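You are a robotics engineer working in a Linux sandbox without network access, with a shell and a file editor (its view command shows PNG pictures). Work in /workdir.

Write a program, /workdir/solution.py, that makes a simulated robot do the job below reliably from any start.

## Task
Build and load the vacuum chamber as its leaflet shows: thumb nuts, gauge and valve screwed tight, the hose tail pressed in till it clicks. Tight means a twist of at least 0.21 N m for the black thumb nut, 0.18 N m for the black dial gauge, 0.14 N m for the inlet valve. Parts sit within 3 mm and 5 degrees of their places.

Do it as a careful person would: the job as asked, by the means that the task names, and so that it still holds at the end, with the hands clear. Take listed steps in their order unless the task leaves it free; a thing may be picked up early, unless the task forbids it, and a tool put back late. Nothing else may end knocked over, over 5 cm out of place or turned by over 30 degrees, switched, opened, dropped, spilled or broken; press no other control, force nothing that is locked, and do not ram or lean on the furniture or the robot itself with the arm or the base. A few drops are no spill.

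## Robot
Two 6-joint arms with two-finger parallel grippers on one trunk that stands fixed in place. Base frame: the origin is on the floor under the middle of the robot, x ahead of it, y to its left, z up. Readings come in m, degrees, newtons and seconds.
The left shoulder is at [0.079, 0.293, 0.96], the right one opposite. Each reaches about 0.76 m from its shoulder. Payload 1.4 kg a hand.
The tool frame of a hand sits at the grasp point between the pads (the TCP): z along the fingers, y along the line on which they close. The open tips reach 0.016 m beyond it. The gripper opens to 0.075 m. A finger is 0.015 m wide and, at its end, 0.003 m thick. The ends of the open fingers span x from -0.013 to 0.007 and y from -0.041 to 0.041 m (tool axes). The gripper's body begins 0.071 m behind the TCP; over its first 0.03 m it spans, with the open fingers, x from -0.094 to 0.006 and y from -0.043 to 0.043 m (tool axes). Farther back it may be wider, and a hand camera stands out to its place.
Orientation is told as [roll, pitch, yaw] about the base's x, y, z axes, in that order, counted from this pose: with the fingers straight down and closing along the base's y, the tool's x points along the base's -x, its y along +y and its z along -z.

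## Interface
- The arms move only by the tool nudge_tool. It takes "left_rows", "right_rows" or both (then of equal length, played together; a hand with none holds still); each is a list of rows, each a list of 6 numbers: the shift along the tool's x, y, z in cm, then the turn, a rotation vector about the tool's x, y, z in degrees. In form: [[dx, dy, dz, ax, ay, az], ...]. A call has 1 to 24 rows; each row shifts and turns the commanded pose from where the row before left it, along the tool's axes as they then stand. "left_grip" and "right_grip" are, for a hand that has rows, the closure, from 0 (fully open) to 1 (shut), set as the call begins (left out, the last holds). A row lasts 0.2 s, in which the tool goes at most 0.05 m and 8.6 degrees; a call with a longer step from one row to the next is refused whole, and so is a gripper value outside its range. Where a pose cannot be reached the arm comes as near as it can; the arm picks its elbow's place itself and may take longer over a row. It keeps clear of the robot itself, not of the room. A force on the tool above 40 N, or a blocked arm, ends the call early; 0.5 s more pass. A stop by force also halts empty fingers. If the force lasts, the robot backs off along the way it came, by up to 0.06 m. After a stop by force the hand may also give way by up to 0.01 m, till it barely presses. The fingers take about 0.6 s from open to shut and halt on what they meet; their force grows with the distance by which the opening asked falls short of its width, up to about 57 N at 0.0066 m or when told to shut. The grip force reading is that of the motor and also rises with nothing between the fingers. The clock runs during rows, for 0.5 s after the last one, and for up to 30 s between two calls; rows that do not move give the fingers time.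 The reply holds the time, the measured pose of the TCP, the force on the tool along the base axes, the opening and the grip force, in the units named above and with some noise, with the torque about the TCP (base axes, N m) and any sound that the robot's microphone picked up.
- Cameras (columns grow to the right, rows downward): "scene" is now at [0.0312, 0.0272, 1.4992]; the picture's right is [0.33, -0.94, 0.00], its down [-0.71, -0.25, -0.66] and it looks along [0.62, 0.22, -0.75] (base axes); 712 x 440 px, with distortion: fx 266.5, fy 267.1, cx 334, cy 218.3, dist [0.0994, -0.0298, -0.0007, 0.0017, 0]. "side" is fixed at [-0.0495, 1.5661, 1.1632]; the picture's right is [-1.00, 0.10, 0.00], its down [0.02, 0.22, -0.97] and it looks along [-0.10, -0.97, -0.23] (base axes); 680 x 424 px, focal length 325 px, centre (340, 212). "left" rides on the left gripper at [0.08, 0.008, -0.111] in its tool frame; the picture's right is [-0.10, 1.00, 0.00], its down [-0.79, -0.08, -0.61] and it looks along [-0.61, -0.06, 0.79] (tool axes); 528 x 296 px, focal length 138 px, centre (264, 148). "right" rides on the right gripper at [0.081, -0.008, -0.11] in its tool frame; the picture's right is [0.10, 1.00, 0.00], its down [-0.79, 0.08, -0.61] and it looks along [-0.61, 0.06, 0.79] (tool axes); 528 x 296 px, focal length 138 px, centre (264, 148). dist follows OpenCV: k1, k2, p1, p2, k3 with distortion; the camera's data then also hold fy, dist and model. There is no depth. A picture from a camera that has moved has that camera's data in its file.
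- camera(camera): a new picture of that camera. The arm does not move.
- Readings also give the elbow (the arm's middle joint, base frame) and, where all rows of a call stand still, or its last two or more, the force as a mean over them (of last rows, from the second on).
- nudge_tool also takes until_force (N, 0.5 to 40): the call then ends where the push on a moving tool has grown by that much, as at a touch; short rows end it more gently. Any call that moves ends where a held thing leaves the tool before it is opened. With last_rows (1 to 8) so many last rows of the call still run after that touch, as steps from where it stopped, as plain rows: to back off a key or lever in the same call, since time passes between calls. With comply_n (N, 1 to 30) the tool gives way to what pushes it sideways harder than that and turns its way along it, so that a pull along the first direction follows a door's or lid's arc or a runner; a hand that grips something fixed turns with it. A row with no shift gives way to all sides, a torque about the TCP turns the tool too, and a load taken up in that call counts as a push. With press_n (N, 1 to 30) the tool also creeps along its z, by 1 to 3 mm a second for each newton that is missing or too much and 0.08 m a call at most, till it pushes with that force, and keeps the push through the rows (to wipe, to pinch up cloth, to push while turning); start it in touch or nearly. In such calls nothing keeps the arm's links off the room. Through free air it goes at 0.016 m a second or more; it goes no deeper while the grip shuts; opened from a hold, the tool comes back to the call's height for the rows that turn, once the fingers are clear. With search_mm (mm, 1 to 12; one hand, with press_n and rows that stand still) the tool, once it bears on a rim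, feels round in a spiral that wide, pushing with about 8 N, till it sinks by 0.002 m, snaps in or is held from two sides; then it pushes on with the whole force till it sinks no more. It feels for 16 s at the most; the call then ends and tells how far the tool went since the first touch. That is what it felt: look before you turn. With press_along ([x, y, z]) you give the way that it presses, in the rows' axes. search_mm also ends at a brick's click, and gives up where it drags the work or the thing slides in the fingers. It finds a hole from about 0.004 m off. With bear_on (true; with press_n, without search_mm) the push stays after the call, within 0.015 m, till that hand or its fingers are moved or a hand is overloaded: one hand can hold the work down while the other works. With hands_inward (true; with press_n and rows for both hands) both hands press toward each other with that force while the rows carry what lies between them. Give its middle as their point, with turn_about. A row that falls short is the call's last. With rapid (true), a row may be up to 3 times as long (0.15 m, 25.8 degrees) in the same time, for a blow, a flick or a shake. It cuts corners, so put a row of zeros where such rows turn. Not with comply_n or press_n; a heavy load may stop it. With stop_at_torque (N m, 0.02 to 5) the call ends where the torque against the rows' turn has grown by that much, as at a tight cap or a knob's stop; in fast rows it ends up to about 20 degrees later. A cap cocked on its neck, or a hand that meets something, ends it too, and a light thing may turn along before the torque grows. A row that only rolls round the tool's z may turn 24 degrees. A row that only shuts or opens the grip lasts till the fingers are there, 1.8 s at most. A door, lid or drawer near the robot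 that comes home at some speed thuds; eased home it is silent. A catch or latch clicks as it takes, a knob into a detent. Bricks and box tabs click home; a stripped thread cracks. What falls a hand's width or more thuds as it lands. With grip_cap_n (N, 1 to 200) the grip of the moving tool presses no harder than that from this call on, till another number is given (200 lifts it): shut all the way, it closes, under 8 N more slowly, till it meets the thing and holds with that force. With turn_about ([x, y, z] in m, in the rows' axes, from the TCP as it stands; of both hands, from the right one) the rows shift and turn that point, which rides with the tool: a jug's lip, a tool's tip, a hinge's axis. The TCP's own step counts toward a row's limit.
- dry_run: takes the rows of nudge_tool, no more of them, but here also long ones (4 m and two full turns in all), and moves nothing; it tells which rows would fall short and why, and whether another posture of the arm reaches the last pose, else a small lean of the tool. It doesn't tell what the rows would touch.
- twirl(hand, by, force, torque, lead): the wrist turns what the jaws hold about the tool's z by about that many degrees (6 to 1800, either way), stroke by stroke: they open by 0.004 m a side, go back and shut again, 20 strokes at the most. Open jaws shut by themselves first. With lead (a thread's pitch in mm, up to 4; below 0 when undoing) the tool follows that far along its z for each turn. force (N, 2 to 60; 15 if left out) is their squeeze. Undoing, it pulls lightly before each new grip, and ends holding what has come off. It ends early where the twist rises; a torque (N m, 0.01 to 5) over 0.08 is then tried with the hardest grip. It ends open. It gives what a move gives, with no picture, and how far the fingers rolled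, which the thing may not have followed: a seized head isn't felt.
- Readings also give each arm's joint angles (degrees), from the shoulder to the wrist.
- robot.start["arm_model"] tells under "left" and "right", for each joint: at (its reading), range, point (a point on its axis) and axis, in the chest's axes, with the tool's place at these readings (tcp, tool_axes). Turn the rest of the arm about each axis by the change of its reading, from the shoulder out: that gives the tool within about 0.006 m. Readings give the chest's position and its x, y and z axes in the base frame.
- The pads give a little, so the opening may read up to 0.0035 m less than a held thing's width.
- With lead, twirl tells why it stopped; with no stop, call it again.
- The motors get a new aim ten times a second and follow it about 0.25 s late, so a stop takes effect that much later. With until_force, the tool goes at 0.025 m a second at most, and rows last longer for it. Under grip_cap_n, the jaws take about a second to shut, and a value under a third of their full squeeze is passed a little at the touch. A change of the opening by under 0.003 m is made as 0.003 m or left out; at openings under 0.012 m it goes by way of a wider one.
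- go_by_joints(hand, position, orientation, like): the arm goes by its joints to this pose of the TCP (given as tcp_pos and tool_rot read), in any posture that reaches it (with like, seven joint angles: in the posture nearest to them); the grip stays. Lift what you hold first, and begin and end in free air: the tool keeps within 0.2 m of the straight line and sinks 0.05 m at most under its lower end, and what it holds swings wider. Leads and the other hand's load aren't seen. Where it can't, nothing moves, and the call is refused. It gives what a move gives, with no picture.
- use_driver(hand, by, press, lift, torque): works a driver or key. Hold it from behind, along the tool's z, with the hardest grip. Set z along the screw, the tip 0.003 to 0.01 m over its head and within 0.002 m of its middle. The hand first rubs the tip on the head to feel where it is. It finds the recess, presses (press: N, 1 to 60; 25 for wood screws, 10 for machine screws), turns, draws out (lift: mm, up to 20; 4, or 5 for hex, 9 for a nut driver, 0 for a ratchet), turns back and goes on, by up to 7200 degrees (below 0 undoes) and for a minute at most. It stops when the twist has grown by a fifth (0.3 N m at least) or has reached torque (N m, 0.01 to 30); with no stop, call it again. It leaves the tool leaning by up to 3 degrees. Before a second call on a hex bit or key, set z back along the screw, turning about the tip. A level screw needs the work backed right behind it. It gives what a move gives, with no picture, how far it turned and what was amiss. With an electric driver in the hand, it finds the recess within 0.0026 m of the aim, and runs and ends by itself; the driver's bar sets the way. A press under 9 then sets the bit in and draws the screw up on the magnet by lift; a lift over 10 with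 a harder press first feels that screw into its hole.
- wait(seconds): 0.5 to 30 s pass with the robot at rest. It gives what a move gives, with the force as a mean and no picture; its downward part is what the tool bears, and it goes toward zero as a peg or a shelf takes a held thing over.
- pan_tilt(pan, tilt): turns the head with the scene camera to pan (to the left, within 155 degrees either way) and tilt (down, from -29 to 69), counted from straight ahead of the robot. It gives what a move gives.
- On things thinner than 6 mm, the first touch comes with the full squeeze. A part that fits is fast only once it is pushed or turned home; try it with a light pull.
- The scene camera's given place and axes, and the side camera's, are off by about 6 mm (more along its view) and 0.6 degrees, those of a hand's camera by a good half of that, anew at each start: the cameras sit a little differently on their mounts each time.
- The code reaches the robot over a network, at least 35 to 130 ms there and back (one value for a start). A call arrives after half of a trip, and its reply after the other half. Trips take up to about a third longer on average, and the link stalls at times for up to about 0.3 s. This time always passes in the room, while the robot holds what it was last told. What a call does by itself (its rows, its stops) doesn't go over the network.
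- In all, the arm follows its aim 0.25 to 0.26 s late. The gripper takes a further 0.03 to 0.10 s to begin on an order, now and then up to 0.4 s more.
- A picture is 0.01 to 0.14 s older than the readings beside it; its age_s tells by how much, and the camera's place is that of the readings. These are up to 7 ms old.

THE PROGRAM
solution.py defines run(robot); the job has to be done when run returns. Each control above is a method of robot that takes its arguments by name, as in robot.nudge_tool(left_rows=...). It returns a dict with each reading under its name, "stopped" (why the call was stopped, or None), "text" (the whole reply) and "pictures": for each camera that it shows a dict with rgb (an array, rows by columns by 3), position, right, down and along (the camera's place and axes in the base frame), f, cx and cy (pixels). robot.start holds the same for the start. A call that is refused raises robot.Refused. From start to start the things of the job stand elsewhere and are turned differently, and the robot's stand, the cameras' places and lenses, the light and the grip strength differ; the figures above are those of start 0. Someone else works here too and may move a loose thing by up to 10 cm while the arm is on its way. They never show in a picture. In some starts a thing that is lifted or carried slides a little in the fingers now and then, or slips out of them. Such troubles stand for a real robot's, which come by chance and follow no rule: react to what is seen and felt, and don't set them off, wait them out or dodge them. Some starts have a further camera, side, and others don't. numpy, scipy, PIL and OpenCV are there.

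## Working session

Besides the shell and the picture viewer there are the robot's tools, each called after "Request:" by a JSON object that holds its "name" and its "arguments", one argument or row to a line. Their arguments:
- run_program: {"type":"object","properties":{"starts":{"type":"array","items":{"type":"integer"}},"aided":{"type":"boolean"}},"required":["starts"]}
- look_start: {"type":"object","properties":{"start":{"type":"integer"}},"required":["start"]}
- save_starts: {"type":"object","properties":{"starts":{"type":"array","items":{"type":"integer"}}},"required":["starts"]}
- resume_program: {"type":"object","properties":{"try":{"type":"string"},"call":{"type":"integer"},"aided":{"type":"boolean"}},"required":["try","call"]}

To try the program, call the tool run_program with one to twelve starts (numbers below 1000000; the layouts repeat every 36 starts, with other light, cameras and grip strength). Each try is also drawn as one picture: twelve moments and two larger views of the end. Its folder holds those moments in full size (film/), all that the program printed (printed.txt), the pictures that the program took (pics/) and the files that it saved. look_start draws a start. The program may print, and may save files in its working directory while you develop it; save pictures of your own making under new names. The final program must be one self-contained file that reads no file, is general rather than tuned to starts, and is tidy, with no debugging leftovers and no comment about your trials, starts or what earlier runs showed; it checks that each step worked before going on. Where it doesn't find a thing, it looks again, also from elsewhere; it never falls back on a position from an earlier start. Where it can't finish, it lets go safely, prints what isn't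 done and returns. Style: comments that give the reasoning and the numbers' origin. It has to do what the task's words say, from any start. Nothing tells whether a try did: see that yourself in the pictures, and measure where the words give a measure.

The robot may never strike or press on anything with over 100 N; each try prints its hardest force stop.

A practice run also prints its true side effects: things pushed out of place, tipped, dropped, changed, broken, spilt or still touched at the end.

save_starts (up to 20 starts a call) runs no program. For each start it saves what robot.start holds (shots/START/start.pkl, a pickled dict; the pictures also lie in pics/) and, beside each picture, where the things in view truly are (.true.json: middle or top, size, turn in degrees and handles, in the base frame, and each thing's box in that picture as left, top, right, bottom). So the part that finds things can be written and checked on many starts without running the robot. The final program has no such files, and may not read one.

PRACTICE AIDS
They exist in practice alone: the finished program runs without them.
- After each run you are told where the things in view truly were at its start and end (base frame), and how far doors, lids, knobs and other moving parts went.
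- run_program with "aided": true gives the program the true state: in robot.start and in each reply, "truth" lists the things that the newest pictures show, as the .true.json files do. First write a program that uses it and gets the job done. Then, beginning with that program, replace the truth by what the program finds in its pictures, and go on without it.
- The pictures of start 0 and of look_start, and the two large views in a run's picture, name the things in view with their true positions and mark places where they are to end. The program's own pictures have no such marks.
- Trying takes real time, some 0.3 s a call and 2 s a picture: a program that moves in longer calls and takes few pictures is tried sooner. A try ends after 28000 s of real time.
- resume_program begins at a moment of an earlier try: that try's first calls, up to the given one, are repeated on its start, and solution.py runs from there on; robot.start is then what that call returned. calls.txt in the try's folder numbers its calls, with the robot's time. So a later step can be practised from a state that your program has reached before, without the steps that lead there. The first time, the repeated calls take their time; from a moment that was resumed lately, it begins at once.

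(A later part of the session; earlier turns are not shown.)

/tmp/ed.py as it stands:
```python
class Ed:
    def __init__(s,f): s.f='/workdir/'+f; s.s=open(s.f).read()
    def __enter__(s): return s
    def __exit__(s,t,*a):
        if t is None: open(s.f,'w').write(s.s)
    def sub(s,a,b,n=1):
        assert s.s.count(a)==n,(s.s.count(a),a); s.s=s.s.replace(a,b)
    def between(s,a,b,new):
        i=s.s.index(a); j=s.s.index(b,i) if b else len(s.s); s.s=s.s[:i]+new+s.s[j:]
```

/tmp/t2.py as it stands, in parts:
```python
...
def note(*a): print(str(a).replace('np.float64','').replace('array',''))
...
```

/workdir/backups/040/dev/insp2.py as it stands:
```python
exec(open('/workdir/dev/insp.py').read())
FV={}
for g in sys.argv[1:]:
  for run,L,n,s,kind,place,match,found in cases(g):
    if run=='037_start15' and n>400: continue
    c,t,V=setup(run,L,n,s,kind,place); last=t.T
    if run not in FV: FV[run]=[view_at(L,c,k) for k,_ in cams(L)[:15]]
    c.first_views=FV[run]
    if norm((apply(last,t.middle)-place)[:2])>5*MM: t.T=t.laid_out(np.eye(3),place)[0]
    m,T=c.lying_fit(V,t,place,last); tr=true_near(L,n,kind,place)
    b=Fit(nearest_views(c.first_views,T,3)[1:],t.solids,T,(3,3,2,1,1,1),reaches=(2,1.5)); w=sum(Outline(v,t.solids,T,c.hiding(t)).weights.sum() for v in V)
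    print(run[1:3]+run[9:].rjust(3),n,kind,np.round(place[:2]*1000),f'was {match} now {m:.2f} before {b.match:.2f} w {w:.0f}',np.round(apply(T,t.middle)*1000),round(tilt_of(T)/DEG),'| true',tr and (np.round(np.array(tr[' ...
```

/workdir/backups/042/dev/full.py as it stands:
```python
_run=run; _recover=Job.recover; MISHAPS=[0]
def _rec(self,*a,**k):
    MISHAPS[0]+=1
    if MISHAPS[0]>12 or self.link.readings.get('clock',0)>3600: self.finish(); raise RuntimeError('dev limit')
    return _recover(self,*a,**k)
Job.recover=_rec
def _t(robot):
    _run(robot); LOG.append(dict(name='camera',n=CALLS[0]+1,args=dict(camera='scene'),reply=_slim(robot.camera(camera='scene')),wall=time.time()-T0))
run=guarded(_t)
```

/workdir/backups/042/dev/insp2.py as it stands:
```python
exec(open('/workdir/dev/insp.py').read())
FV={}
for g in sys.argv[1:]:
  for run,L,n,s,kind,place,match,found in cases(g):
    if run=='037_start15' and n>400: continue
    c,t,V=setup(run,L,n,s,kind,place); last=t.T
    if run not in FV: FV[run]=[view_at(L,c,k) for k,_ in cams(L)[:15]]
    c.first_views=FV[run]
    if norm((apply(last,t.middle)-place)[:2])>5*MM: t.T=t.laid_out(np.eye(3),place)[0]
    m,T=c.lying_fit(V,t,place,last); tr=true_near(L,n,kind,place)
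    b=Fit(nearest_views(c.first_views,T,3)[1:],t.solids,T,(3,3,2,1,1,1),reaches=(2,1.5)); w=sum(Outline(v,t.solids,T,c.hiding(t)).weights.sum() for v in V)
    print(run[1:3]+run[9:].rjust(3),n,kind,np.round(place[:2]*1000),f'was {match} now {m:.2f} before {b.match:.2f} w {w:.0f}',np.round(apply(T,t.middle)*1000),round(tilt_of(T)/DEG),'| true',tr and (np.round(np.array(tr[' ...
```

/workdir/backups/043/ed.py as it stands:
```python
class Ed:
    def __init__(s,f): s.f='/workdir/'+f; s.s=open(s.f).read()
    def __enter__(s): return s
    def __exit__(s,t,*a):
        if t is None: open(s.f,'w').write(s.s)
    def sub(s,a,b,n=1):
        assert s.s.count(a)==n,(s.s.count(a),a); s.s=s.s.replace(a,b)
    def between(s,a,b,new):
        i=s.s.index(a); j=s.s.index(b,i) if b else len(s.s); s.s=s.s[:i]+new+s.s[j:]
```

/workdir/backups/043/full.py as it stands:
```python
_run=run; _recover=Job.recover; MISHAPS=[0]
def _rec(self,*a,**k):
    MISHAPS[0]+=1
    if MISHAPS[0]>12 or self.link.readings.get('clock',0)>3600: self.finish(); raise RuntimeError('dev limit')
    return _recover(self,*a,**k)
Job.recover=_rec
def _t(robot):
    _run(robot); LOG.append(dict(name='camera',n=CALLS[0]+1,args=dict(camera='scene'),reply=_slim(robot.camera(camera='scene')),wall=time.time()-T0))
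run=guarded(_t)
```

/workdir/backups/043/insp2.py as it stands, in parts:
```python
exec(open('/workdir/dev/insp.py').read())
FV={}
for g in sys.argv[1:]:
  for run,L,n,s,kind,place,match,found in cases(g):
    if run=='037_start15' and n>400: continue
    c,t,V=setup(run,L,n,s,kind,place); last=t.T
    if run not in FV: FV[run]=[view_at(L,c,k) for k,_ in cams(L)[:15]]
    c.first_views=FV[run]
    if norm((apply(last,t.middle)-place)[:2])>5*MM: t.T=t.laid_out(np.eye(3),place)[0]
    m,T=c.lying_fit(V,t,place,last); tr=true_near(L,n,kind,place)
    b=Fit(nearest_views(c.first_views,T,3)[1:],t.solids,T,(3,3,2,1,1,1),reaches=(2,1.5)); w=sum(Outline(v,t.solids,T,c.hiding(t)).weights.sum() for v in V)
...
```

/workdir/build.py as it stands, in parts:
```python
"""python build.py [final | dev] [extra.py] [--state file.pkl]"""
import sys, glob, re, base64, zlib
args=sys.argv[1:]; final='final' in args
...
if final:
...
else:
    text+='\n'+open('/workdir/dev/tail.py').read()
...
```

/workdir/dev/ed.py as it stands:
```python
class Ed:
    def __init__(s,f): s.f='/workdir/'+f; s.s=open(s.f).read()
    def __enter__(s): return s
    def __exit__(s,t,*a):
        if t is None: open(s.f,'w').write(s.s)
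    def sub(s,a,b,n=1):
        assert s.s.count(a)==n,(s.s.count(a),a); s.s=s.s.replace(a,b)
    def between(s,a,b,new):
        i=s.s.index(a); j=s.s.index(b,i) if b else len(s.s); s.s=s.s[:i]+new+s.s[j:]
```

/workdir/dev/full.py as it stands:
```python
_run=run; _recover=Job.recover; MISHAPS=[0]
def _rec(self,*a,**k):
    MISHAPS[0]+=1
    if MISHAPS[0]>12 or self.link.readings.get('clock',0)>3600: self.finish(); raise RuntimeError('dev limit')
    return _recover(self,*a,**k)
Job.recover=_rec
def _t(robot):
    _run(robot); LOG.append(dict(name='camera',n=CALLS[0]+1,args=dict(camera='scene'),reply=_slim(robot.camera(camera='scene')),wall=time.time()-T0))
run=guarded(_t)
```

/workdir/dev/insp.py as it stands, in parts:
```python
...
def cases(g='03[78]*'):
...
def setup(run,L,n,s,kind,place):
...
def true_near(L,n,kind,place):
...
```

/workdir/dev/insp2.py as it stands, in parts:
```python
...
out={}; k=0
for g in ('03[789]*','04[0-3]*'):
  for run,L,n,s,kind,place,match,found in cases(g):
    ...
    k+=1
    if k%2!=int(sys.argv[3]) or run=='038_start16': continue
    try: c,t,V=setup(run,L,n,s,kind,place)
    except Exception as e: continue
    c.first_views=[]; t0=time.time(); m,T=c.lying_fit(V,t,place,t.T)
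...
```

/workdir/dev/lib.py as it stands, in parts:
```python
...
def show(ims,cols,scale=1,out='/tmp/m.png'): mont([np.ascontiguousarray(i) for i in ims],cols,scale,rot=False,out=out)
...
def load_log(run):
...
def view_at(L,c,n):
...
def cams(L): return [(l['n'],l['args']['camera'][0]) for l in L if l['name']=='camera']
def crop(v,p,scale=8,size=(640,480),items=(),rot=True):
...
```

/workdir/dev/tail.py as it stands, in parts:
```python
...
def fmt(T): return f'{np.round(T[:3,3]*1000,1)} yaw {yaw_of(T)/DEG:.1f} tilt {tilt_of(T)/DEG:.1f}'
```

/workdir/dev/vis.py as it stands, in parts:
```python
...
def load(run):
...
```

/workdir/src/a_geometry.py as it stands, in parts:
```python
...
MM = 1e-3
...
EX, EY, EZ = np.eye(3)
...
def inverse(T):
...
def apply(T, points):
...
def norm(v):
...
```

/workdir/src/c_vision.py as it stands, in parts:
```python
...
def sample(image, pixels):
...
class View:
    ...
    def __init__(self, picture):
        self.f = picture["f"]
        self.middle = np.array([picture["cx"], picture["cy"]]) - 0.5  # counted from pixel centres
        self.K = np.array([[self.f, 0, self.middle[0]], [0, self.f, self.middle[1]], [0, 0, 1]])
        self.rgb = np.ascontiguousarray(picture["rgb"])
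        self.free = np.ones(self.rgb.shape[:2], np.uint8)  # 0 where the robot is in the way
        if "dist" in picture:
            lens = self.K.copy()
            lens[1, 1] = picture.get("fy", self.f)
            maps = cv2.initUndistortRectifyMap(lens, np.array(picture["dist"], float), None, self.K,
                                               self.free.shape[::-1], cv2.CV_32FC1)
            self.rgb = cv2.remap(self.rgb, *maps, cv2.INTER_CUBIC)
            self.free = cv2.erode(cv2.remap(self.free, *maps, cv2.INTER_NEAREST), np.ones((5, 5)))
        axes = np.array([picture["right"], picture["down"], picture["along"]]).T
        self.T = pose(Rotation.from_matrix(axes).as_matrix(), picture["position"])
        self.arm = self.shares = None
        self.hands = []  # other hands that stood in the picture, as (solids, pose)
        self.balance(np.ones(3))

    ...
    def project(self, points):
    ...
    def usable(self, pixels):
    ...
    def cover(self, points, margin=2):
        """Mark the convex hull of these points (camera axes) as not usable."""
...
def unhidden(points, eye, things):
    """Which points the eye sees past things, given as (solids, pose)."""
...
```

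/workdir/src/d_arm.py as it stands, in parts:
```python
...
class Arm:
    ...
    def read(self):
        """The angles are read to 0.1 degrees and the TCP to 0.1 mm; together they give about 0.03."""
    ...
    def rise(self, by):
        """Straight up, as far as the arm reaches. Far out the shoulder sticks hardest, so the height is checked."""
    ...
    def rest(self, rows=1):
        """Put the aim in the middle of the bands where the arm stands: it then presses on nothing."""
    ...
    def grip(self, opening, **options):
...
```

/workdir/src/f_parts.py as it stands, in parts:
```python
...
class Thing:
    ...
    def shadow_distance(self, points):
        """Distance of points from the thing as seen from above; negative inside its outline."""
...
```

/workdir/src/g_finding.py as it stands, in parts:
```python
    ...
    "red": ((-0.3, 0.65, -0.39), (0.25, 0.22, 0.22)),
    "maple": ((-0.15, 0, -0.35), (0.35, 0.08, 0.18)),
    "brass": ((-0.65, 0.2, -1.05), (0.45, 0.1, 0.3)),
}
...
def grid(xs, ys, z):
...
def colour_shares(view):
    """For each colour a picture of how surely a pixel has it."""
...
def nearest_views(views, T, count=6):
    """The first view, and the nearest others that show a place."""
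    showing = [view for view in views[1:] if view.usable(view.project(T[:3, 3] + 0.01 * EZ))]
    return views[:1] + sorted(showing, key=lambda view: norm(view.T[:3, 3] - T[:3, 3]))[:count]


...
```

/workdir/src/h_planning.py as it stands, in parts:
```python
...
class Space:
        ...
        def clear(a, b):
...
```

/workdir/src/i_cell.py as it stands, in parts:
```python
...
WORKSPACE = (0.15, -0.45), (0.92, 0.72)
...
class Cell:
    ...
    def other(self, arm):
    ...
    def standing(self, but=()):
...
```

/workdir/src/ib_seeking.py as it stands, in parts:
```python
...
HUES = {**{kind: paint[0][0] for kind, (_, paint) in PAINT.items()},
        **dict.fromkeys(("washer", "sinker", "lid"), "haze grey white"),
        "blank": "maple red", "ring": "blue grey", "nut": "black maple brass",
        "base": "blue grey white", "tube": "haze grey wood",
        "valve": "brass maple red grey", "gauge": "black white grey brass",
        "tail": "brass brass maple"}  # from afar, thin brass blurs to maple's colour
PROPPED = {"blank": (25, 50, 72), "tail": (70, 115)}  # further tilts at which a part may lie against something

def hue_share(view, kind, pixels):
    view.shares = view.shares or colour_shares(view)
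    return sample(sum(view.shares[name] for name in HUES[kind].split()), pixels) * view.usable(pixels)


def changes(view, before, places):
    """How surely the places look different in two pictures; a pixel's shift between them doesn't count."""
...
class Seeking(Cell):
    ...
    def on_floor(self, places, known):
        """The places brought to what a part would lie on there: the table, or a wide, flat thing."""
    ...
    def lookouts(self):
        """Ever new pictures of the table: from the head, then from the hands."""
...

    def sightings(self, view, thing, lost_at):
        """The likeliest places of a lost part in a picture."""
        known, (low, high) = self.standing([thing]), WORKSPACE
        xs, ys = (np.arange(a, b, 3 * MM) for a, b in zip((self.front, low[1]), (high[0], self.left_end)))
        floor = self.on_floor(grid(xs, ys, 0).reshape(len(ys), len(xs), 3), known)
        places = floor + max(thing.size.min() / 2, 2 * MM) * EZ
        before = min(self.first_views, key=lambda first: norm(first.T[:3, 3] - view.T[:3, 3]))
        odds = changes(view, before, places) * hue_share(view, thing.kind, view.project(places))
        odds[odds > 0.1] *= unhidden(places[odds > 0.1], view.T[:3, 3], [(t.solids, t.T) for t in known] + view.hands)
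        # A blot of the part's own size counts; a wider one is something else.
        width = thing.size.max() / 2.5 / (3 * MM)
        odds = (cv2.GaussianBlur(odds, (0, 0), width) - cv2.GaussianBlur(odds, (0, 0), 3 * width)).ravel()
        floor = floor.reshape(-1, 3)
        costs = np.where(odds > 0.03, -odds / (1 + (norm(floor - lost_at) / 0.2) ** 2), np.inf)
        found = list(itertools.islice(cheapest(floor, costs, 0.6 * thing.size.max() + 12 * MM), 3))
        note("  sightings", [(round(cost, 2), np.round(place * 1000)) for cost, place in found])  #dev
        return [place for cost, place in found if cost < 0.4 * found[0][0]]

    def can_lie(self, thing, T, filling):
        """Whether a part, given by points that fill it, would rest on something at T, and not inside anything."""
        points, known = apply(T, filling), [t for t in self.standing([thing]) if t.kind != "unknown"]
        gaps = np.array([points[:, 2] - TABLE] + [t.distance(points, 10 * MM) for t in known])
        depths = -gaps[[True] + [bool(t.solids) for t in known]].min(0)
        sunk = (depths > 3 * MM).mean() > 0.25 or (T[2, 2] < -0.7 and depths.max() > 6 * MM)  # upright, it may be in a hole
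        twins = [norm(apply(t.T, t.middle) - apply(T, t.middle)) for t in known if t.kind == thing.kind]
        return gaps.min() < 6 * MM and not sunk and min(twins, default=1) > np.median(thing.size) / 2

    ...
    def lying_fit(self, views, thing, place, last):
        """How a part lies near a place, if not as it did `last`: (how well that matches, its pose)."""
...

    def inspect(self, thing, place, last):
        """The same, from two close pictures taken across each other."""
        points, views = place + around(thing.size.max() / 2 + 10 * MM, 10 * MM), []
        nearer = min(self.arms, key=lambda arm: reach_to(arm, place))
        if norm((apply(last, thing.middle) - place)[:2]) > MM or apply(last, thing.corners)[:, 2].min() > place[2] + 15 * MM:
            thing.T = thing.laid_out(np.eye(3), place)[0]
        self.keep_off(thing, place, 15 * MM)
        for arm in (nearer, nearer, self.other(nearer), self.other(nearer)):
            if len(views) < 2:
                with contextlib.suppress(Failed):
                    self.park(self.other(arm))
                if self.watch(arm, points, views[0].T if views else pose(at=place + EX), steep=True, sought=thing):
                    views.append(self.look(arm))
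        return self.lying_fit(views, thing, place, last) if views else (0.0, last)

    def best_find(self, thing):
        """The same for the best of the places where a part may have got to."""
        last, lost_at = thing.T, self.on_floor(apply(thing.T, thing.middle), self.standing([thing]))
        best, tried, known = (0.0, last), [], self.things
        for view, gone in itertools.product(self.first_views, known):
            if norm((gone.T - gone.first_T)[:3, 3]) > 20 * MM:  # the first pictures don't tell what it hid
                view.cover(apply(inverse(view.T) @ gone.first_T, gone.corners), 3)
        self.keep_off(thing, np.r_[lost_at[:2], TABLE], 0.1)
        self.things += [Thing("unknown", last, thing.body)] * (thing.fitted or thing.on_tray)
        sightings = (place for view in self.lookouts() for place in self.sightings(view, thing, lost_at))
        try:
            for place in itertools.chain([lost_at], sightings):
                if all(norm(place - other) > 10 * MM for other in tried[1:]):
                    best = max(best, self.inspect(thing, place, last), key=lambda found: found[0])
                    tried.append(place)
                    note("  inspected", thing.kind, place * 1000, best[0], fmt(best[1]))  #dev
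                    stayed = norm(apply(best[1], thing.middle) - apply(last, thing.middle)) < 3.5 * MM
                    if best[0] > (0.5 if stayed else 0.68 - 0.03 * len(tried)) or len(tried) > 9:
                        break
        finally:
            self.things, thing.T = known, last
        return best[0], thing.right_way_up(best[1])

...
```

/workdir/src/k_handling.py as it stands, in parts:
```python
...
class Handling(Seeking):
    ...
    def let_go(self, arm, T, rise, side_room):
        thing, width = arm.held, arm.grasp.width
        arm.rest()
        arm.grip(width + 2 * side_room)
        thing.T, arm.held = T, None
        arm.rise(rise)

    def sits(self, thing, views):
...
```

```bash
cd /workdir && cat > /tmp/e1.py <<'EOF'
exec(open('dev/ed.py').read())
with Ed('src/k_handling.py') as e:
    e.sub('''        thing, width = arm.held, arm.grasp.width
        arm.rest()
        arm.grip(width + 2 * side_room)
        thing.T, arm.held = T, None
        arm.rise(rise)
''','''        arm.held.T, arm.held = T, None
        arm.rest()  # what the part stands on takes over its weight
        arm.grip(arm.grasp.width + 2 * side_room)
        arm.rise(rise)
''')
with Ed('src/g_finding.py') as e:
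    e.sub('''    "maple": ((-0.15, 0, -0.35), (0.35, 0.08, 0.18)),
''','''    "shade": ((-0.15, 0, -0.35), (0.35, 0.08, 0.18)),
    "maple": ((0.05, 0.14, -0.29), (0.35, 0.05, 0.12)),
''')
with Ed('src/ib_seeking.py') as e:
    e.between('''        "blank": "maple red"''','''PROPPED =''','''        "blank": "maple red", "ring": "blue grey", "nut": "black brass", "base": "blue grey white",
        "tube": "haze grey wood", "valve": "brass maple red grey", "gauge": "black white grey brass",
        "tail": "brass brass maple"}  # from afar, thin brass blurs to maple's colour
''')
    e.between('''    def sightings(self''','''    def can_lie(''','''    def in_sight(self, view, places, thing):
        hiding = [(t.solids, t.T) for t in self.standing([thing])] + view.hands
        return view.usable(view.project(places)) & unhidden(places, view.T[:3, 3], hiding)

    def blots(self, view, places, thing):
        """How much each of a grid of places looks like a lost part in a picture."""
        before = min(self.first_views, key=lambda first: norm(first.T[:3, 3] - view.T[:3, 3]))
        odds = changes(view, before, places) * hue_share(view, thing.kind, view.project(places))
        odds[odds > 0.1] *= self.in_sight(view, places[odds > 0.1], thing)
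        # A blot of the part's own size counts; a wider one is something else.
        width = thing.size.max() / 2.5 / SEARCH_STEP
        return (cv2.GaussianBlur(odds, (0, 0), width) - cv2.GaussianBlur(odds, (0, 0), 3 * width)).ravel()

    def sightings(self, thing, lost_at, views):
        """Ever new places where a lost part may lie: the likeliest, by all the views so far that show them."""
        low, high = WORKSPACE
        xs, ys = (np.arange(a, b, SEARCH_STEP) for a, b in zip((self.front, low[1]), (high[0], self.left_end)))
        floor = self.on_floor(grid(xs, ys, 0), self.standing([thing]))
        places = floor + max(thing.size.min() / 2, 2 * MM) * EZ
        blots, prior = [], 1 / (1 + (norm(floor - lost_at) / 0.2) ** 2)
        for lookout in self.lookouts():
            views.append(lookout)
            blots += [self.blots(view, places.reshape(len(ys), len(xs), 3), thing) for view in views[len(blots):]]
            some = np.flatnonzero(np.max(blots, 0) > 0.03)
            if len(some):
                showing = sum(self.in_sight(view, places[some], thing) for view in views)
                merits = (prior * np.maximum(blots, 0).sum(0))[some] / (showing + 1)
                place = floor[some[merits.argmax()]]
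                note("  sightings", merits.max(), place * 1000)  #dev
                yield place
                prior[norm(floor - place) < 0.6 * thing.size.max() + 12 * MM] *= 0.2

''')
    e.sub('''PROPPED =''','''SEARCH_STEP = 3 * MM  # about a pixel of the head's camera
PROPPED =''')
    e.sub('''    def inspect(self, thing, place, last):
        """The same, from two close pictures taken across each other."""
''','''    def close_views(self, thing, place, last):
        """Two pictures of a place, taken across each other."""
''')
    e.sub('''        return self.lying_fit(views, thing, place, last) if views else (0.0, last)
''','''        return views
''')
    e.sub('''        """The same for the best of the places where a part may have got to."""''','''        """The best fit of a part at the places where it may have got to: (how well that matches, its pose)."""''')
    e.sub('''best, tried, known = (0.0, last), [], self.things''','''best, views, known = (0.0, last), [], self.things''')
    e.between('''        sightings = (place for view''','''        finally:''','''        try:
            for tries, place in enumerate(itertools.chain([lost_at], self.sightings(thing, lost_at, views)), 1):
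                close = self.close_views(thing, place, last)
                views += close
                if close:
                    best = max(best, self.lying_fit(close, thing, place, last), key=lambda found: found[0])
                note("  inspected", thing.kind, place * 1000, best[0], fmt(best[1]))  #dev
                stayed = norm(apply(best[1], thing.middle) - apply(last, thing.middle)) < 3.5 * MM and not thing.sought
                if best[0] > (0.5 if stayed else 0.68 - 0.03 * tries) or tries > 9:
                    break
''')
EOF
python /tmp/e1.py && sed -n '/def best_find/,/def locate/p' src/ib_seeking.py; cat /tmp/bash_jobs.1000/4a592ebc1ddf/stdout
```

```text
    def best_find(self, thing):
        """The best fit of a part at the places where it may have got to: (how well that matches, its pose)."""
        last, lost_at = thing.T, self.on_floor(apply(thing.T, thing.middle), self.standing([thing]))
        best, views, known = (0.0, last), [], self.things
        for view, gone in itertools.product(self.first_views, known):
            if norm((gone.T - gone.first_T)[:3, 3]) > 20 * MM:  # the first pictures don't tell what it hid
                view.cover(apply(inverse(view.T) @ gone.first_T, gone.corners), 3)
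        self.keep_off(thing, np.r_[lost_at[:2], TABLE], 0.1)
        self.things += [Thing("unknown", last, thing.body)] * (thing.fitted or thing.on_tray)
        try:
            for tries, place in enumerate(itertools.chain([lost_at], self.sightings(thing, lost_at, views)), 1):
                close = self.close_views(thing, place, last)
                views += close
                if close:
                    best = max(best, self.lying_fit(close, thing, place, last), key=lambda found: found[0])
                note("  inspected", thing.kind, place * 1000, best[0], fmt(best[1]))  #dev
                stayed = norm(apply(best[1], thing.middle) - apply(last, thing.middle)) < 3.5 * MM and not thing.sought
                if best[0] > (0.5 if stayed else 0.68 - 0.03 * tries) or tries > 9:
                    break
        finally:
            self.things, thing.T = known, last
        return best[0], thing.right_way_up(best[1])

    def locate(self, thing):
```

```bash
cd /workdir && cat > /tmp/e2.py <<'EOF'
exec(open('dev/ed.py').read())
with Ed('src/ib_seeking.py') as e:
    e.sub('''    view.shares = view.shares or colour_shares(view)
    return sample(sum(view.shares[name] for name in HUES[kind].split()), pixels) * view.usable(pixels)
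''','''    if kind not in view.hues:
        view.hues[kind] = sum(map(colour_shares(view).get, HUES[kind].split()))
    return sample(view.hues[kind], pixels) * view.usable(pixels)
''')
with Ed('src/c_vision.py') as e:
    e.sub('''        self.arm = self.shares = None
''','''        self.arm, self.shares, self.hues = None, {}, {}  # the last two: colour maps, made when needed
''')
EOF
python /tmp/e2.py; sleep 45; cat /tmp/bash_jobs.1000/4a592ebc1ddf/stdout; ls -l dev/epi.pkl
```

```text
ls: cannot access 'dev/epi.pkl': No such file or directory
```

```bash
cd /workdir && cat > dev/epi2.py <<'EOF'
exec(open('/workdir/dev/epi.py').read().split("if sys.argv")[0])
merit=[]
def note(*a):
    if a[0]=='  sightings': merit.append(a[1])
for k,e in enumerate(pickle.load(open('/workdir/dev/epi.pkl','rb'))):
    if k%2!=int(sys.argv[1]) or e['true'] is None: continue
    run=e['run']; L=load_log(run); c,t,V=setup(run,L,e['ins'][0],e['s'],e['kind'],e['place'])
    c.first_views=[]
    for n,T,g in e['first']:
        v=view_at(L,c,n); v.T=T; c.first_views.append(v)
    for x,(kind,T) in zip(c.things,e['first_T']):
        if x.kind==kind and x.kind!='nut' and np.allclose(x.first_T,x.T): x.first_T=T
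    for view, gone in itertools.product(c.first_views, c.things):
        if norm((gone.T - gone.first_T)[:3, 3]) > 20 * MM: view.cover(apply(inverse(view.T) @ gone.first_T, gone.corners), 3)
    outs=(e['outs']+e['outs'][-1:]*4)[:4]
    c.lookouts=lambda:(view_at(L,c,n) for n in outs); res=[]; merit.clear(); t0=time.time()
    for j,p in enumerate(c.sightings(t,e['place'],V)):
        res.append(round(norm((p-e['true'])[:2])*1000))
        if res[-1]<25+t.size.max()*500: break
        if j+1<len(e['ins']): V+=[view_at(L,c,q) for q in [q for q,cam in cams(L) if q<=e['ins'][j+1] and cam!='s'][-2:]]
    print(run,e['kind'],e['ins'][0],'old tries',len(e['ins'])-1,'moved',round(norm((e['place']-e['true'])[:2])*1000),'z',e['true'][2],'->',res,np.round(merit,2),round(time.time()-t0),flush=True)
EOF
while pgrep -f "python dev/epi.py" >/dev/null; do sleep 3; done; cat /tmp/bash_jobs.1000/4a592ebc1ddf/stdout
```

```text
(no output)
```

```bash
cd /workdir && for i in $(seq 80); do [ -f /tmp/bash_jobs.1000/4a592ebc1ddf/rc ] && break; sleep 3; done; cat /tmp/bash_jobs.1000/4a592ebc1ddf/stdout; ps aux | grep epi.py | head -2
```

```text
037_start10 base [106, 115, 127] [110, 117, 120] [410.51  70.6  740.  ] [422.  65. 820.]
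037_start15 tube [354, 363, 367] [357, 375] [633.82 390.97 740.  ] [533. 261. 793.]
037_start15 tube [391, 399] [395] [569.04 438.52 740.  ] [533. 261. 793.]
037_start17 tube [414, 422, 426] [416, 428] [ 785.68 -147.28  740.  ] [745. 254. 795.]
037_start7 tail [934, 943, 949] [937] [ 492.75 -200.67  758.61] None
037_start7 tail [966, 975, 980] [969] [ 492.74 -200.61  758.61] None
038_start12 tube [521, 529] [524] [632.58 335.49 740.  ] [576. 405. 795.]
038_start14 black gasket [156, 164] [159] [433.4  109.57 753.09] [435. 108. 762.]
038_start14 black gasket [172, 180] [175] [436.57 106.62 753.09] [435. 108. 762.]
038_start16 blank [338, 346] [341] [407.74  89.46 752.95] [407.  88. 797.]
038_start16 blank [354, 362, 371] [357, 365] [ 411.86 -289.82  758.65] [407.  88. 797.]
038_start4 sinker [318, 329] [322, 325] [311.   292.79 740.  ] [312. 292. 752.]
039_start13 cradle [130, 134, 134] [134, 137] [721.11   5.73 740.  ] [723.   8. 750.]
039_start13 cradle [162, 166] [166] [728.     8.03 740.  ] [723.   8. 750.]
039_start16 nut [50, 58] [53] [305.  127.1 740. ] None
039_start16 ring [542, 551, 556] [546, 562] [406.26  98.97 877.11] [557. 826. 741.]
039_start18 tube [200, 210] [204] [508.94 262.39 740.  ] [421. 252. 795.]
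040_start13 red gasket [452, 466, 475] [456, 459, 468] [680.29 441.68 740.  ] [774. 442. 745.]
040_start13 red gasket [622, 633, 641] [636, 656, 678] [771.92 442.3  740.  ] [770. 441. 745.]
041_start13 skip ValueError('min() iterable argument is empty')
042_start37 tube [523, 532] [526] [491.31 254.71 740.  ] [487. 396. 795.]
042_start37 nut [759, 767, 773] [762, 781] [ 454.57 -174.68  740.  ] None
042_start40 red gasket [343, 352] [346] [621.33 464.64 740.  ] [620. 381. 745.]
042_start40 nut [630, 639, 645] [633] [319.16   2.75 740.  ] None
042_start43 nut [62, 72, 82] [66, 75] [451.74  10.88 740.  ] None
042_start43 red gasket [446, 455] [449] [666.11 485.72 740.  ] [664. 491. 745.]
042_start49 red gasket [409, 418, 428] [412, 421] [680.02 441.61 740.  ] [690. 442. 745.]
042_start49 nut [662, 671, 675] [665] [724.   228.41 740.  ] [728. 228. 747.]
043_start77 cradle [131, 139] [134] [364.41  96.55 740.  ] [444. 136. 750.]
043_start84 tail [1042, 1051, 1055] [1045, 1063, 1083] [512.49 -78.16 758.83] [538. -88. 765.]
043_start84 tail [1109, 1118, 1123] [1113, 1132, 1157] [512.49 -78.16 758.83] None
044_start84 skip KeyError('left')
045_start75 nut [743, 752, 758] [747, 766, 783] [ 636.27 -113.32  740.  ] [593. -34. 747.]
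045_start75 nut [806, 814, 819] [809, 825, 838] [ 636.27 -113.32  740.  ] [593. -34. 747.]
045_start78 ring [810, 819, 824] [814, 832, 844] [ 444.24 -168.03  758.29] [ 407. -226.  759.]
045_start78 ring [883, 890, 896] [886, 904] [ 444.24 -168.03  758.29] [ 407. -226.  759.]
045_start85 cradle [126, 139, 144] [130, 141] [651.49   9.18 740.  ] [653.   7. 750.]
045_start94 lid [459, 468, 473] [463, 482, 491] [651.88 -74.03 740.  ] [428. 111. 879.]
045_start94 lid [507, 516, 521] [510, 529, 538] [651.88 -74.03 740.  ] [428. 111. 879.]
agent    11888  0.0  0.0   4320  2688 ?        S    09:29   0:00 grep epi.py
```

```bash
cd /workdir && export OMP_NUM_THREADS=1 OPENBLAS_NUM_THREADS=1; (timeout 300 python dev/epi2.py 0 > /tmp/a0.txt 2>&1 & timeout 300 python dev/epi2.py 1 > /tmp/a1.txt 2>&1; wait); cat /tmp/a0.txt /tmp/a1.txt | sort | cut -c1-170
```

```text
037_start10 base 106 old tries 3 moved 13 z 0.82 -> [94] [0.17] 2
037_start15 tube 354 old tries 4 moved 164 z 0.793 -> [188, 170, 110, 120] [0.23 0.21 0.13 0.12] 16
037_start15 tube 391 old tries 1 moved 181 z 0.793 -> [78] [0.09] 2
037_start17 tube 414 old tries 3 moved 403 z 0.795 -> [610, 391, 674, 652] [0.1  0.07 0.07 0.09] 15
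038_start12 tube 521 old tries 1 moved 90 z 0.795 -> [42] [0.19] 2
038_start14 black gasket 156 old tries 1 moved 2 z 0.762 -> [16] [0.14] 1
038_start14 black gasket 172 old tries 1 moved 2 z 0.762 -> [15] [0.16] 1
038_start16 blank 338 old tries 1 moved 2 z 0.797 -> [23] [0.05] 1
038_start16 blank 354 old tries 4 moved 378 z 0.797 -> [412, 337, 412, 337] [0.09 0.13 0.06 0.06] 3
038_start4 sinker 318 old tries 1 moved 1 z 0.752 -> [12] [0.13] 1
039_start13 cradle 130 old tries 4 moved 3 z 0.75 -> [13] [0.06] 1
039_start13 cradle 162 old tries 1 moved 5 z 0.75 -> [151, 186, 208, 337] [0.08 0.09 0.07 0.06] 4
039_start16 ring 542 old tries 4 moved 742 z 0.741 -> [761, 698, 852, 821] [0.22 0.2  0.21 0.25] 5
039_start18 tube 200 old tries 1 moved 89 z 0.795 -> [58] [0.2] 2
040_start13 red gasket 452 old tries 13 moved 94 z 0.745 -> [6] [0.06] 1
040_start13 red gasket 622 old tries 14 moved 2 z 0.745 -> [17] [0.1] 1
042_start37 tube 523 old tries 1 moved 141 z 0.795 -> [44] [0.12] 2
042_start40 red gasket 343 old tries 1 moved 84 z 0.745 -> [27] [0.09] 1
042_start43 red gasket 446 old tries 1 moved 6 z 0.745 -> [85, 6] [0.07 0.08] 1
042_start49 nut 662 old tries 2 moved 4 z 0.747 -> [15] [0.16] 0
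042_start49 red gasket 409 old tries 2 moved 10 z 0.745 -> [6] [0.11] 1
043_start77 cradle 131 old tries 1 moved 89 z 0.75 -> [8] [0.15] 1
043_start84 tail 1042 old tries 8 moved 27 z 0.765 -> [13] [0.14] 1
045_start75 nut 743 old tries 9 moved 90 z 0.747 -> [64, 3] [0.11 0.15] 1
045_start75 nut 806 old tries 6 moved 90 z 0.747 -> [102, 53, 2] [0.11 0.2  0.16] 2
045_start78 ring 810 old tries 9 moved 69 z 0.759 -> [118, 124, 294, 274] [0.26 0.28 0.27 0.36] 6
045_start78 ring 883 old tries 6 moved 69 z 0.759 -> [118, 149, 130, 135] [0.31 0.22 0.22 0.22] 5
045_start85 cradle 126 old tries 3 moved 3 z 0.75 -> [61] [0.06] 1
045_start94 lid 459 old tries 9 moved 290 z 0.879 -> [445, 17] [0.06 0.08] 3
045_start94 lid 507 old tries 9 moved 290 z 0.879 -> [464, 33] [0.05 0.07] 3
```

```bash
cd /workdir && grep -n "inspected\|FAILED\|PLAN ring" runs/045_start78/notes.txt | sed -n '/ring/p' | cut -c1-150 | head -30; cat > /tmp/t4.py <<'EOF'
exec(open('/workdir/dev/epi.py').read().split("if sys.argv")[0])
note=lambda *a:None
e=[e for e in pickle.load(open('/workdir/dev/epi.pkl','rb')) if e['run']==sys.argv[1]][0]
run=e['run']; L=load_log(run); c,t,V=setup(run,L,e['ins'][0],e['s'],e['kind'],e['place']); c.first_views=[]
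for n,T,g in e['first']:
    v=view_at(L,c,n); v.T=T; c.first_views.append(v)
V+=[view_at(L,c,n) for n in e['outs'][:2]]
xs,ys=np.arange(c.front,.92,.003),np.arange(-.45,c.left_end,.003); floor=c.on_floor(grid(xs,ys,0),c.standing([t])); P=(floor+max(t.size.min()/2,.002)*EZ).reshape(len(ys),len(xs),3); ims=[]
for v in V:
    im=sample(v.rgb,v.project(P))*v.usable(v.project(P))[...,None]; b=c.blots(v,P,t).reshape(P.shape[:2]); bm=np.dstack([np.clip(b*600,0,255)]*3).astype(np.uint8)
    u=((e['true'][:2]-[xs[0],ys[0]])/.003).astype(int); print(v.n,b[u[1],u[0]],b.max())
    for i in (im,bm): i=np.ascontiguousarray(i); cv2.circle(i,tuple(map(int,u)),int(t.size.max()/.003*.6)+6,(255,0,255)); ims.append(i)
show(ims[::2]+ims[1::2],4,1.4)
EOF
rm -f /tmp/m.png; python /tmp/t4.py 045_start78
```

```text
776: 789 PLAN ring right 0.70 18.00 20.00
792: 810   inspected ring [ 444.24 -168.03  758.29] 0.00 [ 444.2 -168.1  870.3] yaw 105.8 tilt 2.5
796: 819   inspected ring [ 402.   -102.    753.39] 0.03 [ 412.7 -113.8  752.2] yaw -0.0 tilt 0.0
799: 824   inspected ring [450.   -48.   877.59] 0.16 [437.5 -64.7 873.8] yaw 7.4 tilt 16.1
802: 829   inspected ring [351.   -66.   753.39] 0.34 [345.  -63.5 749.8] yaw -21.5 tilt 11.5
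807: 838   inspected ring [441.   -87.   753.39] 0.34 [345.  -63.5 749.8] yaw -21.5 tilt 11.5
810: 842   inspected ring [474.   -57.   753.39] 0.34 [345.  -63.5 749.8] yaw -21.5 tilt 11.5
815: 849   inspected ring [489.   -39.   753.39] 0.38 [493.7 -21.1 760.8] yaw -34.1 tilt 55.6
818: 856   inspected ring [441.    51.   753.39] 0.38 [493.7 -21.1 760.8] yaw -34.1 tilt 55.6
821: 861   inspected ring [417.    60.   753.39] 0.38 [493.7 -21.1 760.8] yaw -34.1 tilt 55.6
827: 875   inspected ring [345.   -57.   753.39] 0.38 [493.7 -21.1 760.8] yaw -34.1 tilt 55.6
828: 875 PLAN ring right 0.57 24.00 20.00
830: 877 FAILED the ring is not where it was
834: 883   inspected ring [ 444.24 -168.03  758.29] 0.00 [ 444.2 -168.1  870.3] yaw 105.8 tilt 2.5
838: 890   inspected ring [399.   -99.   753.39] 0.14 [ 406.2 -104.1  745.4] yaw -30.1 tilt 70.3
841: 896   inspected ring [450.   -48.   877.59] 0.14 [ 406.2 -104.1  745.4] yaw -30.1 tilt 70.3
844: 901   inspected ring [351.   -66.   753.39] 0.31 [356.2 -81.3 751.6] yaw -8.1 tilt 34.1
849: 912   inspected ring [453.   -81.   753.39] 0.31 [356.2 -81.3 751.6] yaw -8.1 tilt 34.1
852: 916   inspected ring [435.   -96.   753.39] 0.31 [356.2 -81.3 751.6] yaw -8.1 tilt 34.1
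855: 922   inspected ring [ 387.   -243.    758.29] 0.71 [ 405.4 -229.7  759.6] yaw -0.0 tilt 0.3
856: 922 PLAN ring right 3.14 24.00 20.00
889: 950 PLAN ring right 0.62 18.00 20.00
808 -6.4460165422549585e-06 0.4546628528215299
810 -0.0003031820856457926 0.5595771581582487
814 0.28589369163758926 0.48175823797501316
832 -0.0005575690945179301 0.46002296016363914
```

View /tmp/m.png

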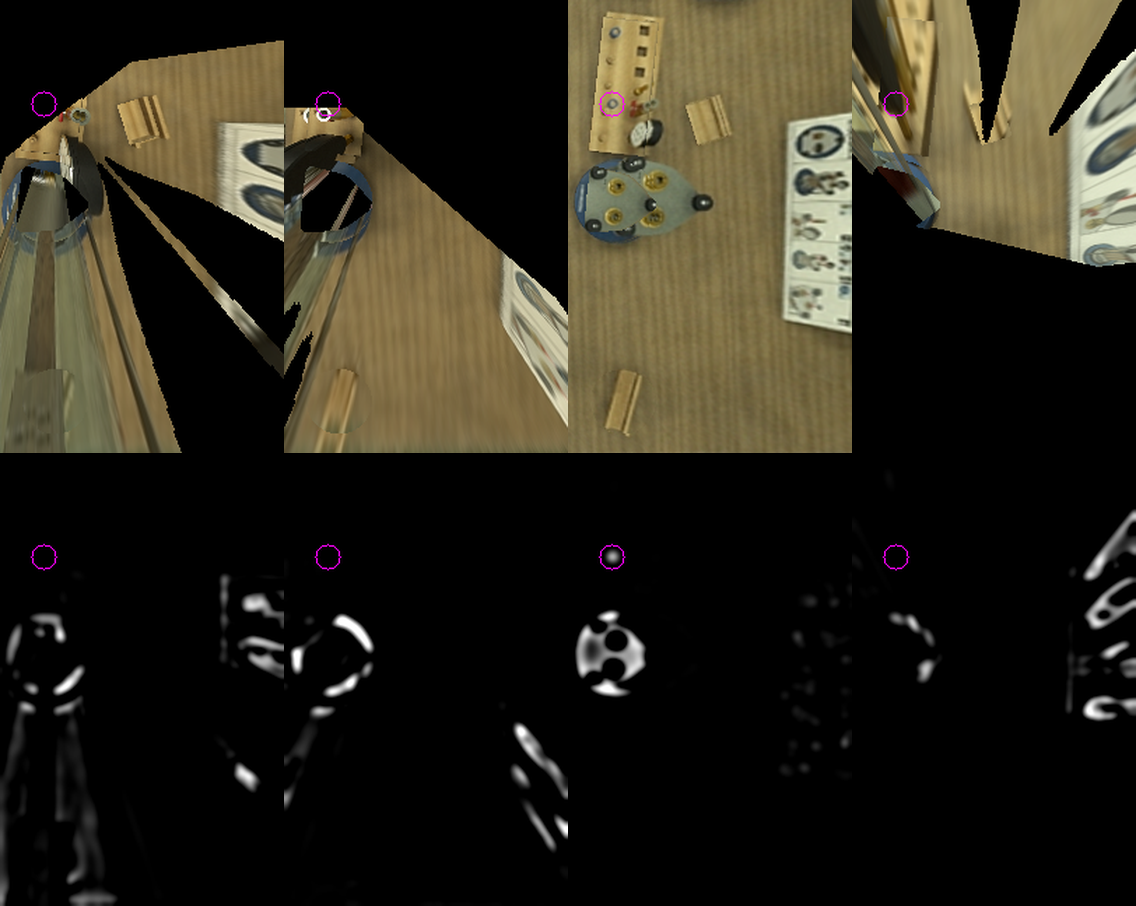

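```bash
cd /workdir && cat > /tmp/e3.py <<'EOF'
exec(open('dev/ed.py').read())
with Ed('src/ib_seeking.py') as e:
    e.between('''    def sightings(self''','''            some = np.flatnonzero(''','''    def misleading(self, places, thing):
        """Which of a grid of places are beside something else that has a lost part's colours."""
        first, hues = self.first_views[0], set(HUES[thing.kind].split())
        alike = cv2.dilate(hue_share(first, thing.kind, first.project(places)), np.ones((9, 9))) > 0.5
        for other in self.standing([thing]):
            if hues.intersection(HUES.get(other.kind, "").split()):
                alike |= other.shadow_distance(places) < 8 * MM
        return alike.ravel()

    def sightings(self, thing, lost_at, views):
        """Ever new places where a lost part may lie: the likeliest, by all the views so far that show them."""
        low, high = WORKSPACE
        xs, ys = (np.arange(a, b, SEARCH_STEP) for a, b in zip((self.front, low[1]), (high[0], self.left_end)))
        floor = self.on_floor(grid(xs, ys, 0), self.standing([thing]))
        places = floor + max(thing.size.min() / 2, 2 * MM) * EZ
        rows, blots = places.reshape(len(ys), len(xs), 3), []
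        prior = np.where(self.misleading(rows, thing), 0.25, 1) / (1 + (norm(floor - lost_at) / 0.2) ** 2)
        for lookout in self.lookouts():
            views.append(lookout)
            blots += [self.blots(view, rows, thing) for view in views[len(blots):]]
''')
EOF
python /tmp/e3.py; export OMP_NUM_THREADS=1 OPENBLAS_NUM_THREADS=1; (timeout 300 python dev/epi2.py 0 > /tmp/a0.txt 2>&1 & timeout 300 python dev/epi2.py 1 > /tmp/a1.txt 2>&1; wait); cat /tmp/a0.txt /tmp/a1.txt | sort | cut -c1-170
```

```text
037_start10 base 106 old tries 3 moved 13 z 0.82 -> [94] [0.17] 2
037_start15 tube 354 old tries 4 moved 164 z 0.793 -> [238, 160, 153, 154] [0.12 0.06 0.04 0.04] 17
037_start15 tube 391 old tries 1 moved 181 z 0.793 -> [83, 37] [0.09 0.11] 5
037_start17 tube 414 old tries 3 moved 403 z 0.795 -> [599, 674, 614, 534] [0.1  0.07 0.07 0.06] 15
038_start12 tube 521 old tries 1 moved 90 z 0.795 -> [43] [0.13] 2
038_start14 black gasket 156 old tries 1 moved 2 z 0.762 -> [16] [0.14] 1
038_start14 black gasket 172 old tries 1 moved 2 z 0.762 -> [15] [0.16] 1
038_start16 blank 338 old tries 1 moved 2 z 0.797 -> [23] [0.05] 1
038_start16 blank 354 old tries 4 moved 378 z 0.797 -> [346, 412, 256, 412] [0.04 0.04 0.04 0.02] 3
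038_start4 sinker 318 old tries 1 moved 1 z 0.752 -> [12] [0.13] 1
039_start13 cradle 130 old tries 4 moved 3 z 0.75 -> [252, 353, 37] [0.02 0.03 0.03] 3
039_start13 cradle 162 old tries 1 moved 5 z 0.75 -> [36] [0.02] 1
039_start16 ring 542 old tries 4 moved 742 z 0.741 -> [761, 698, 852, 821] [0.06 0.05 0.05 0.06] 5
039_start18 tube 200 old tries 1 moved 89 z 0.795 -> [16] [0.13] 2
040_start13 red gasket 452 old tries 13 moved 94 z 0.745 -> [6] [0.06] 1
040_start13 red gasket 622 old tries 14 moved 2 z 0.745 -> [9] [0.08] 1
042_start37 tube 523 old tries 1 moved 141 z 0.795 -> [40] [0.12] 2
042_start40 red gasket 343 old tries 1 moved 84 z 0.745 -> [14] [0.08] 1
042_start43 red gasket 446 old tries 1 moved 6 z 0.745 -> [85, 6] [0.07 0.08] 1
042_start49 nut 662 old tries 2 moved 4 z 0.747 -> [30] [0.08] 1
042_start49 red gasket 409 old tries 2 moved 10 z 0.745 -> [6] [0.11] 1
043_start77 cradle 131 old tries 1 moved 89 z 0.75 -> [8] [0.15] 1
043_start84 tail 1042 old tries 8 moved 27 z 0.765 -> [13] [0.14] 1
045_start75 nut 743 old tries 9 moved 90 z 0.747 -> [64, 3] [0.11 0.15] 1
045_start75 nut 806 old tries 6 moved 90 z 0.747 -> [102, 53, 2] [0.11 0.2  0.16] 2
045_start78 ring 810 old tries 9 moved 69 z 0.759 -> [5] [0.1] 1
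045_start78 ring 883 old tries 6 moved 69 z 0.759 -> [5] [0.11] 1
045_start85 cradle 126 old tries 3 moved 3 z 0.75 -> [42] [0.03] 1
045_start94 lid 459 old tries 9 moved 290 z 0.879 -> [87] [0.02] 1
045_start94 lid 507 old tries 9 moved 290 z 0.879 -> [87] [0.02] 1
```

```bash
cd /workdir && export OMP_NUM_THREADS=1 OPENBLAS_NUM_THREADS=1; ls -t /tmp/*.pkl | head; python build.py dev/full.py; sed -i "s/    if k%2!=int(sys.argv\[3\]) or run=='038_start16': continue/    if k%2!=int(sys.argv[3]) or run=='038_start16' or (len(sys.argv)>4 and kind not in sys.argv[4]): continue/" dev/insp2.py
(timeout 280 python dev/insp2.py /workdir/src /tmp/n0.pkl 0 "nut blank tail valve" > /tmp/a0.txt 2>&1 & timeout 280 python dev/insp2.py /workdir/src /tmp/n1.pkl 1 "nut blank tail valve" > /tmp/a1.txt 2>&1; wait); tail -3 /tmp/a0.txt /tmp/a1.txt; python - <<'EOF'
import pickle
o={**pickle.load(open('/tmp/n0.pkl','rb')),**pickle.load(open('/tmp/n1.pkl','rb'))}
for k,v in sorted(o.items()): print(k,v[0],[round(float(x),2) for x in v[1:]])
EOF
```

```text
/tmp/cols.pkl
/tmp/new0.pkl
/tmp/new1.pkl
/tmp/new.pkl
/tmp/old.pkl
/tmp/state.pkl
/tmp/Tt.pkl
/tmp/fr2.pkl
/tmp/fr.pkl
/tmp/ev_v2.pkl
3365 lines
tail: option used in invalid context -- 3
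Traceback (most recent call last):
  File "<stdin>", line 2, in <module>
FileNotFoundError: [Errno 2] No such file or directory: '/tmp/n0.pkl'
```

```bash
cd /workdir && cat /tmp/a0.txt | tail -n 8
```

```text
Traceback (most recent call last):
  File "/workdir/dev/insp2.py", line 6, in <module>
    for run,L,n,s,kind,place,match,found in cases(g):
                                            ~~~~~^^^
  File "<string>", line 10, in cases
ValueError: max() iterable argument is empty
```

```bash
cd /workdir && export OMP_NUM_THREADS=1 OPENBLAS_NUM_THREADS=1; sed -i "s/for g in ('03\[789\]\*','04\[0-3\]\*')/for g in ('03[789]*','04[0235]*')/" dev/insp2.py; grep -n "for g in" dev/insp2.py; sed -i "s/    except Exception as e: continue/    except Exception as e: print(run,n,repr(e)); continue/" dev/insp2.py
(timeout 280 python dev/insp2.py /workdir/src /tmp/n0.pkl 0 "nut blank tail valve" > /tmp/a0.txt 2>&1 & timeout 280 python dev/insp2.py /workdir/src /tmp/n1.pkl 1 "nut blank tail valve" > /tmp/a1.txt 2>&1; wait); tail -n 3 /tmp/a0.txt /tmp/a1.txt; python - <<'EOF'
import pickle
o={**pickle.load(open('/tmp/n0.pkl','rb')),**pickle.load(open('/tmp/n1.pkl','rb'))}; p={**pickle.load(open('/tmp/new0.pkl','rb')),**pickle.load(open('/tmp/new1.pkl','rb'))}
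for k,v in sorted(o.items()): print(k,v[0],[round(float(x),2) for x in v[1:]],[round(float(x),2) for x in p.get(k,[0])[1:3]])
EOF
```

```text
5:for g in ('03[789]*','04[0235]*'):
==> /tmp/a0.txt <==

==> /tmp/a1.txt <==
('042_start43', 1433) nut [0.69, 4.54, 0.57, 0.0, 13.51] []
('042_start43', 1594) nut [0.46, 12.29, 27.87, 0.0, 13.73] []
('042_start43', 1615) nut [0.46, 9.47, 32.03, 0.0, 11.56] []
('042_start43', 1619) nut [0.28, 145.14, 105.2, 0.0, 7.12] []
('042_start43', 1635) nut [0.4, 13.75, 89.53, 0.0, 13.07] []
('042_start43', 1653) nut [0.4, 135.91, 89.81, 0.0, 9.77] []
('042_start49', 662) nut [0.6, 7.53, 0.46, 0.0, 5.62] []
('043_start84', 1042) tail [0.61, 3.1, 109.42, 110.0, 14.25] []
('043_start84', 1051) tail [0.65, 1.82, 110.08, 110.0, 15.47] []
('043_start84', 1109) tail [0.68, 2.01, 109.32, 110.0, 14.81] []
('043_start84', 1118) tail [0.75, 2.7, 108.83, 110.0, 14.4] []
('043_start84', 1129) tail [0.71, 1.53, 108.97, 110.0, 11.41] []
('045_start75', 940) nut [0.33, 51.87, 28.61, 0.0, 13.57] []
('045_start75', 953) nut [0.51, 52.7, 81.58, 0.0, 13.64] []
```

```bash
cd /workdir && cat > /tmp/t5.py <<'EOF'
exec(open('/workdir/dev/insp.py').read().split("if __name__")[0])
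ims=[]
for g,ns in (('045_start75',(940,953)),('042_start43',(1594,1635))):
  for run,L,n,s,kind,place,match,found in cases(g):
    if n not in ns: continue
    c,t,V=setup(run,L,n,s,kind,place); tr=true_near(L,n,kind,place); c.first_views=[]; m,T=c.lying_fit(V,t,place,t.T); print(run,n,place*1000,m,fmt(T),tr['centre'])
    ims+=[crop(v,tr['centre'],5,(420,360),[(t.solids,T)],rot=False) for v in V]
show(ims,4)
EOF
rm -f /tmp/m.png; python /tmp/t5.py
```

```text
045_start75 940 [439.   -60.   877.34] 0.32654312254033036 [466.  -58.9 882.9] yaw 79.8 tilt 28.6 [0.416, -0.066, 0.887]
045_start75 953 [460.   -69.   877.34] 0.5140928125957144 [472.5 -56.5 877.8] yaw 159.4 tilt 81.6 [0.416, -0.066, 0.887]
042_start43 1594 [577.   117.   876.85] 0.462423292683112 [593.1 121.  890.1] yaw 138.3 tilt 27.9 [0.579, 0.121, 0.893]
042_start43 1635 [577.   117.   876.85] 0.40120967431331156 [599.1 127.9 894.8] yaw -155.3 tilt 89.5 [0.579, 0.121, 0.893]
```

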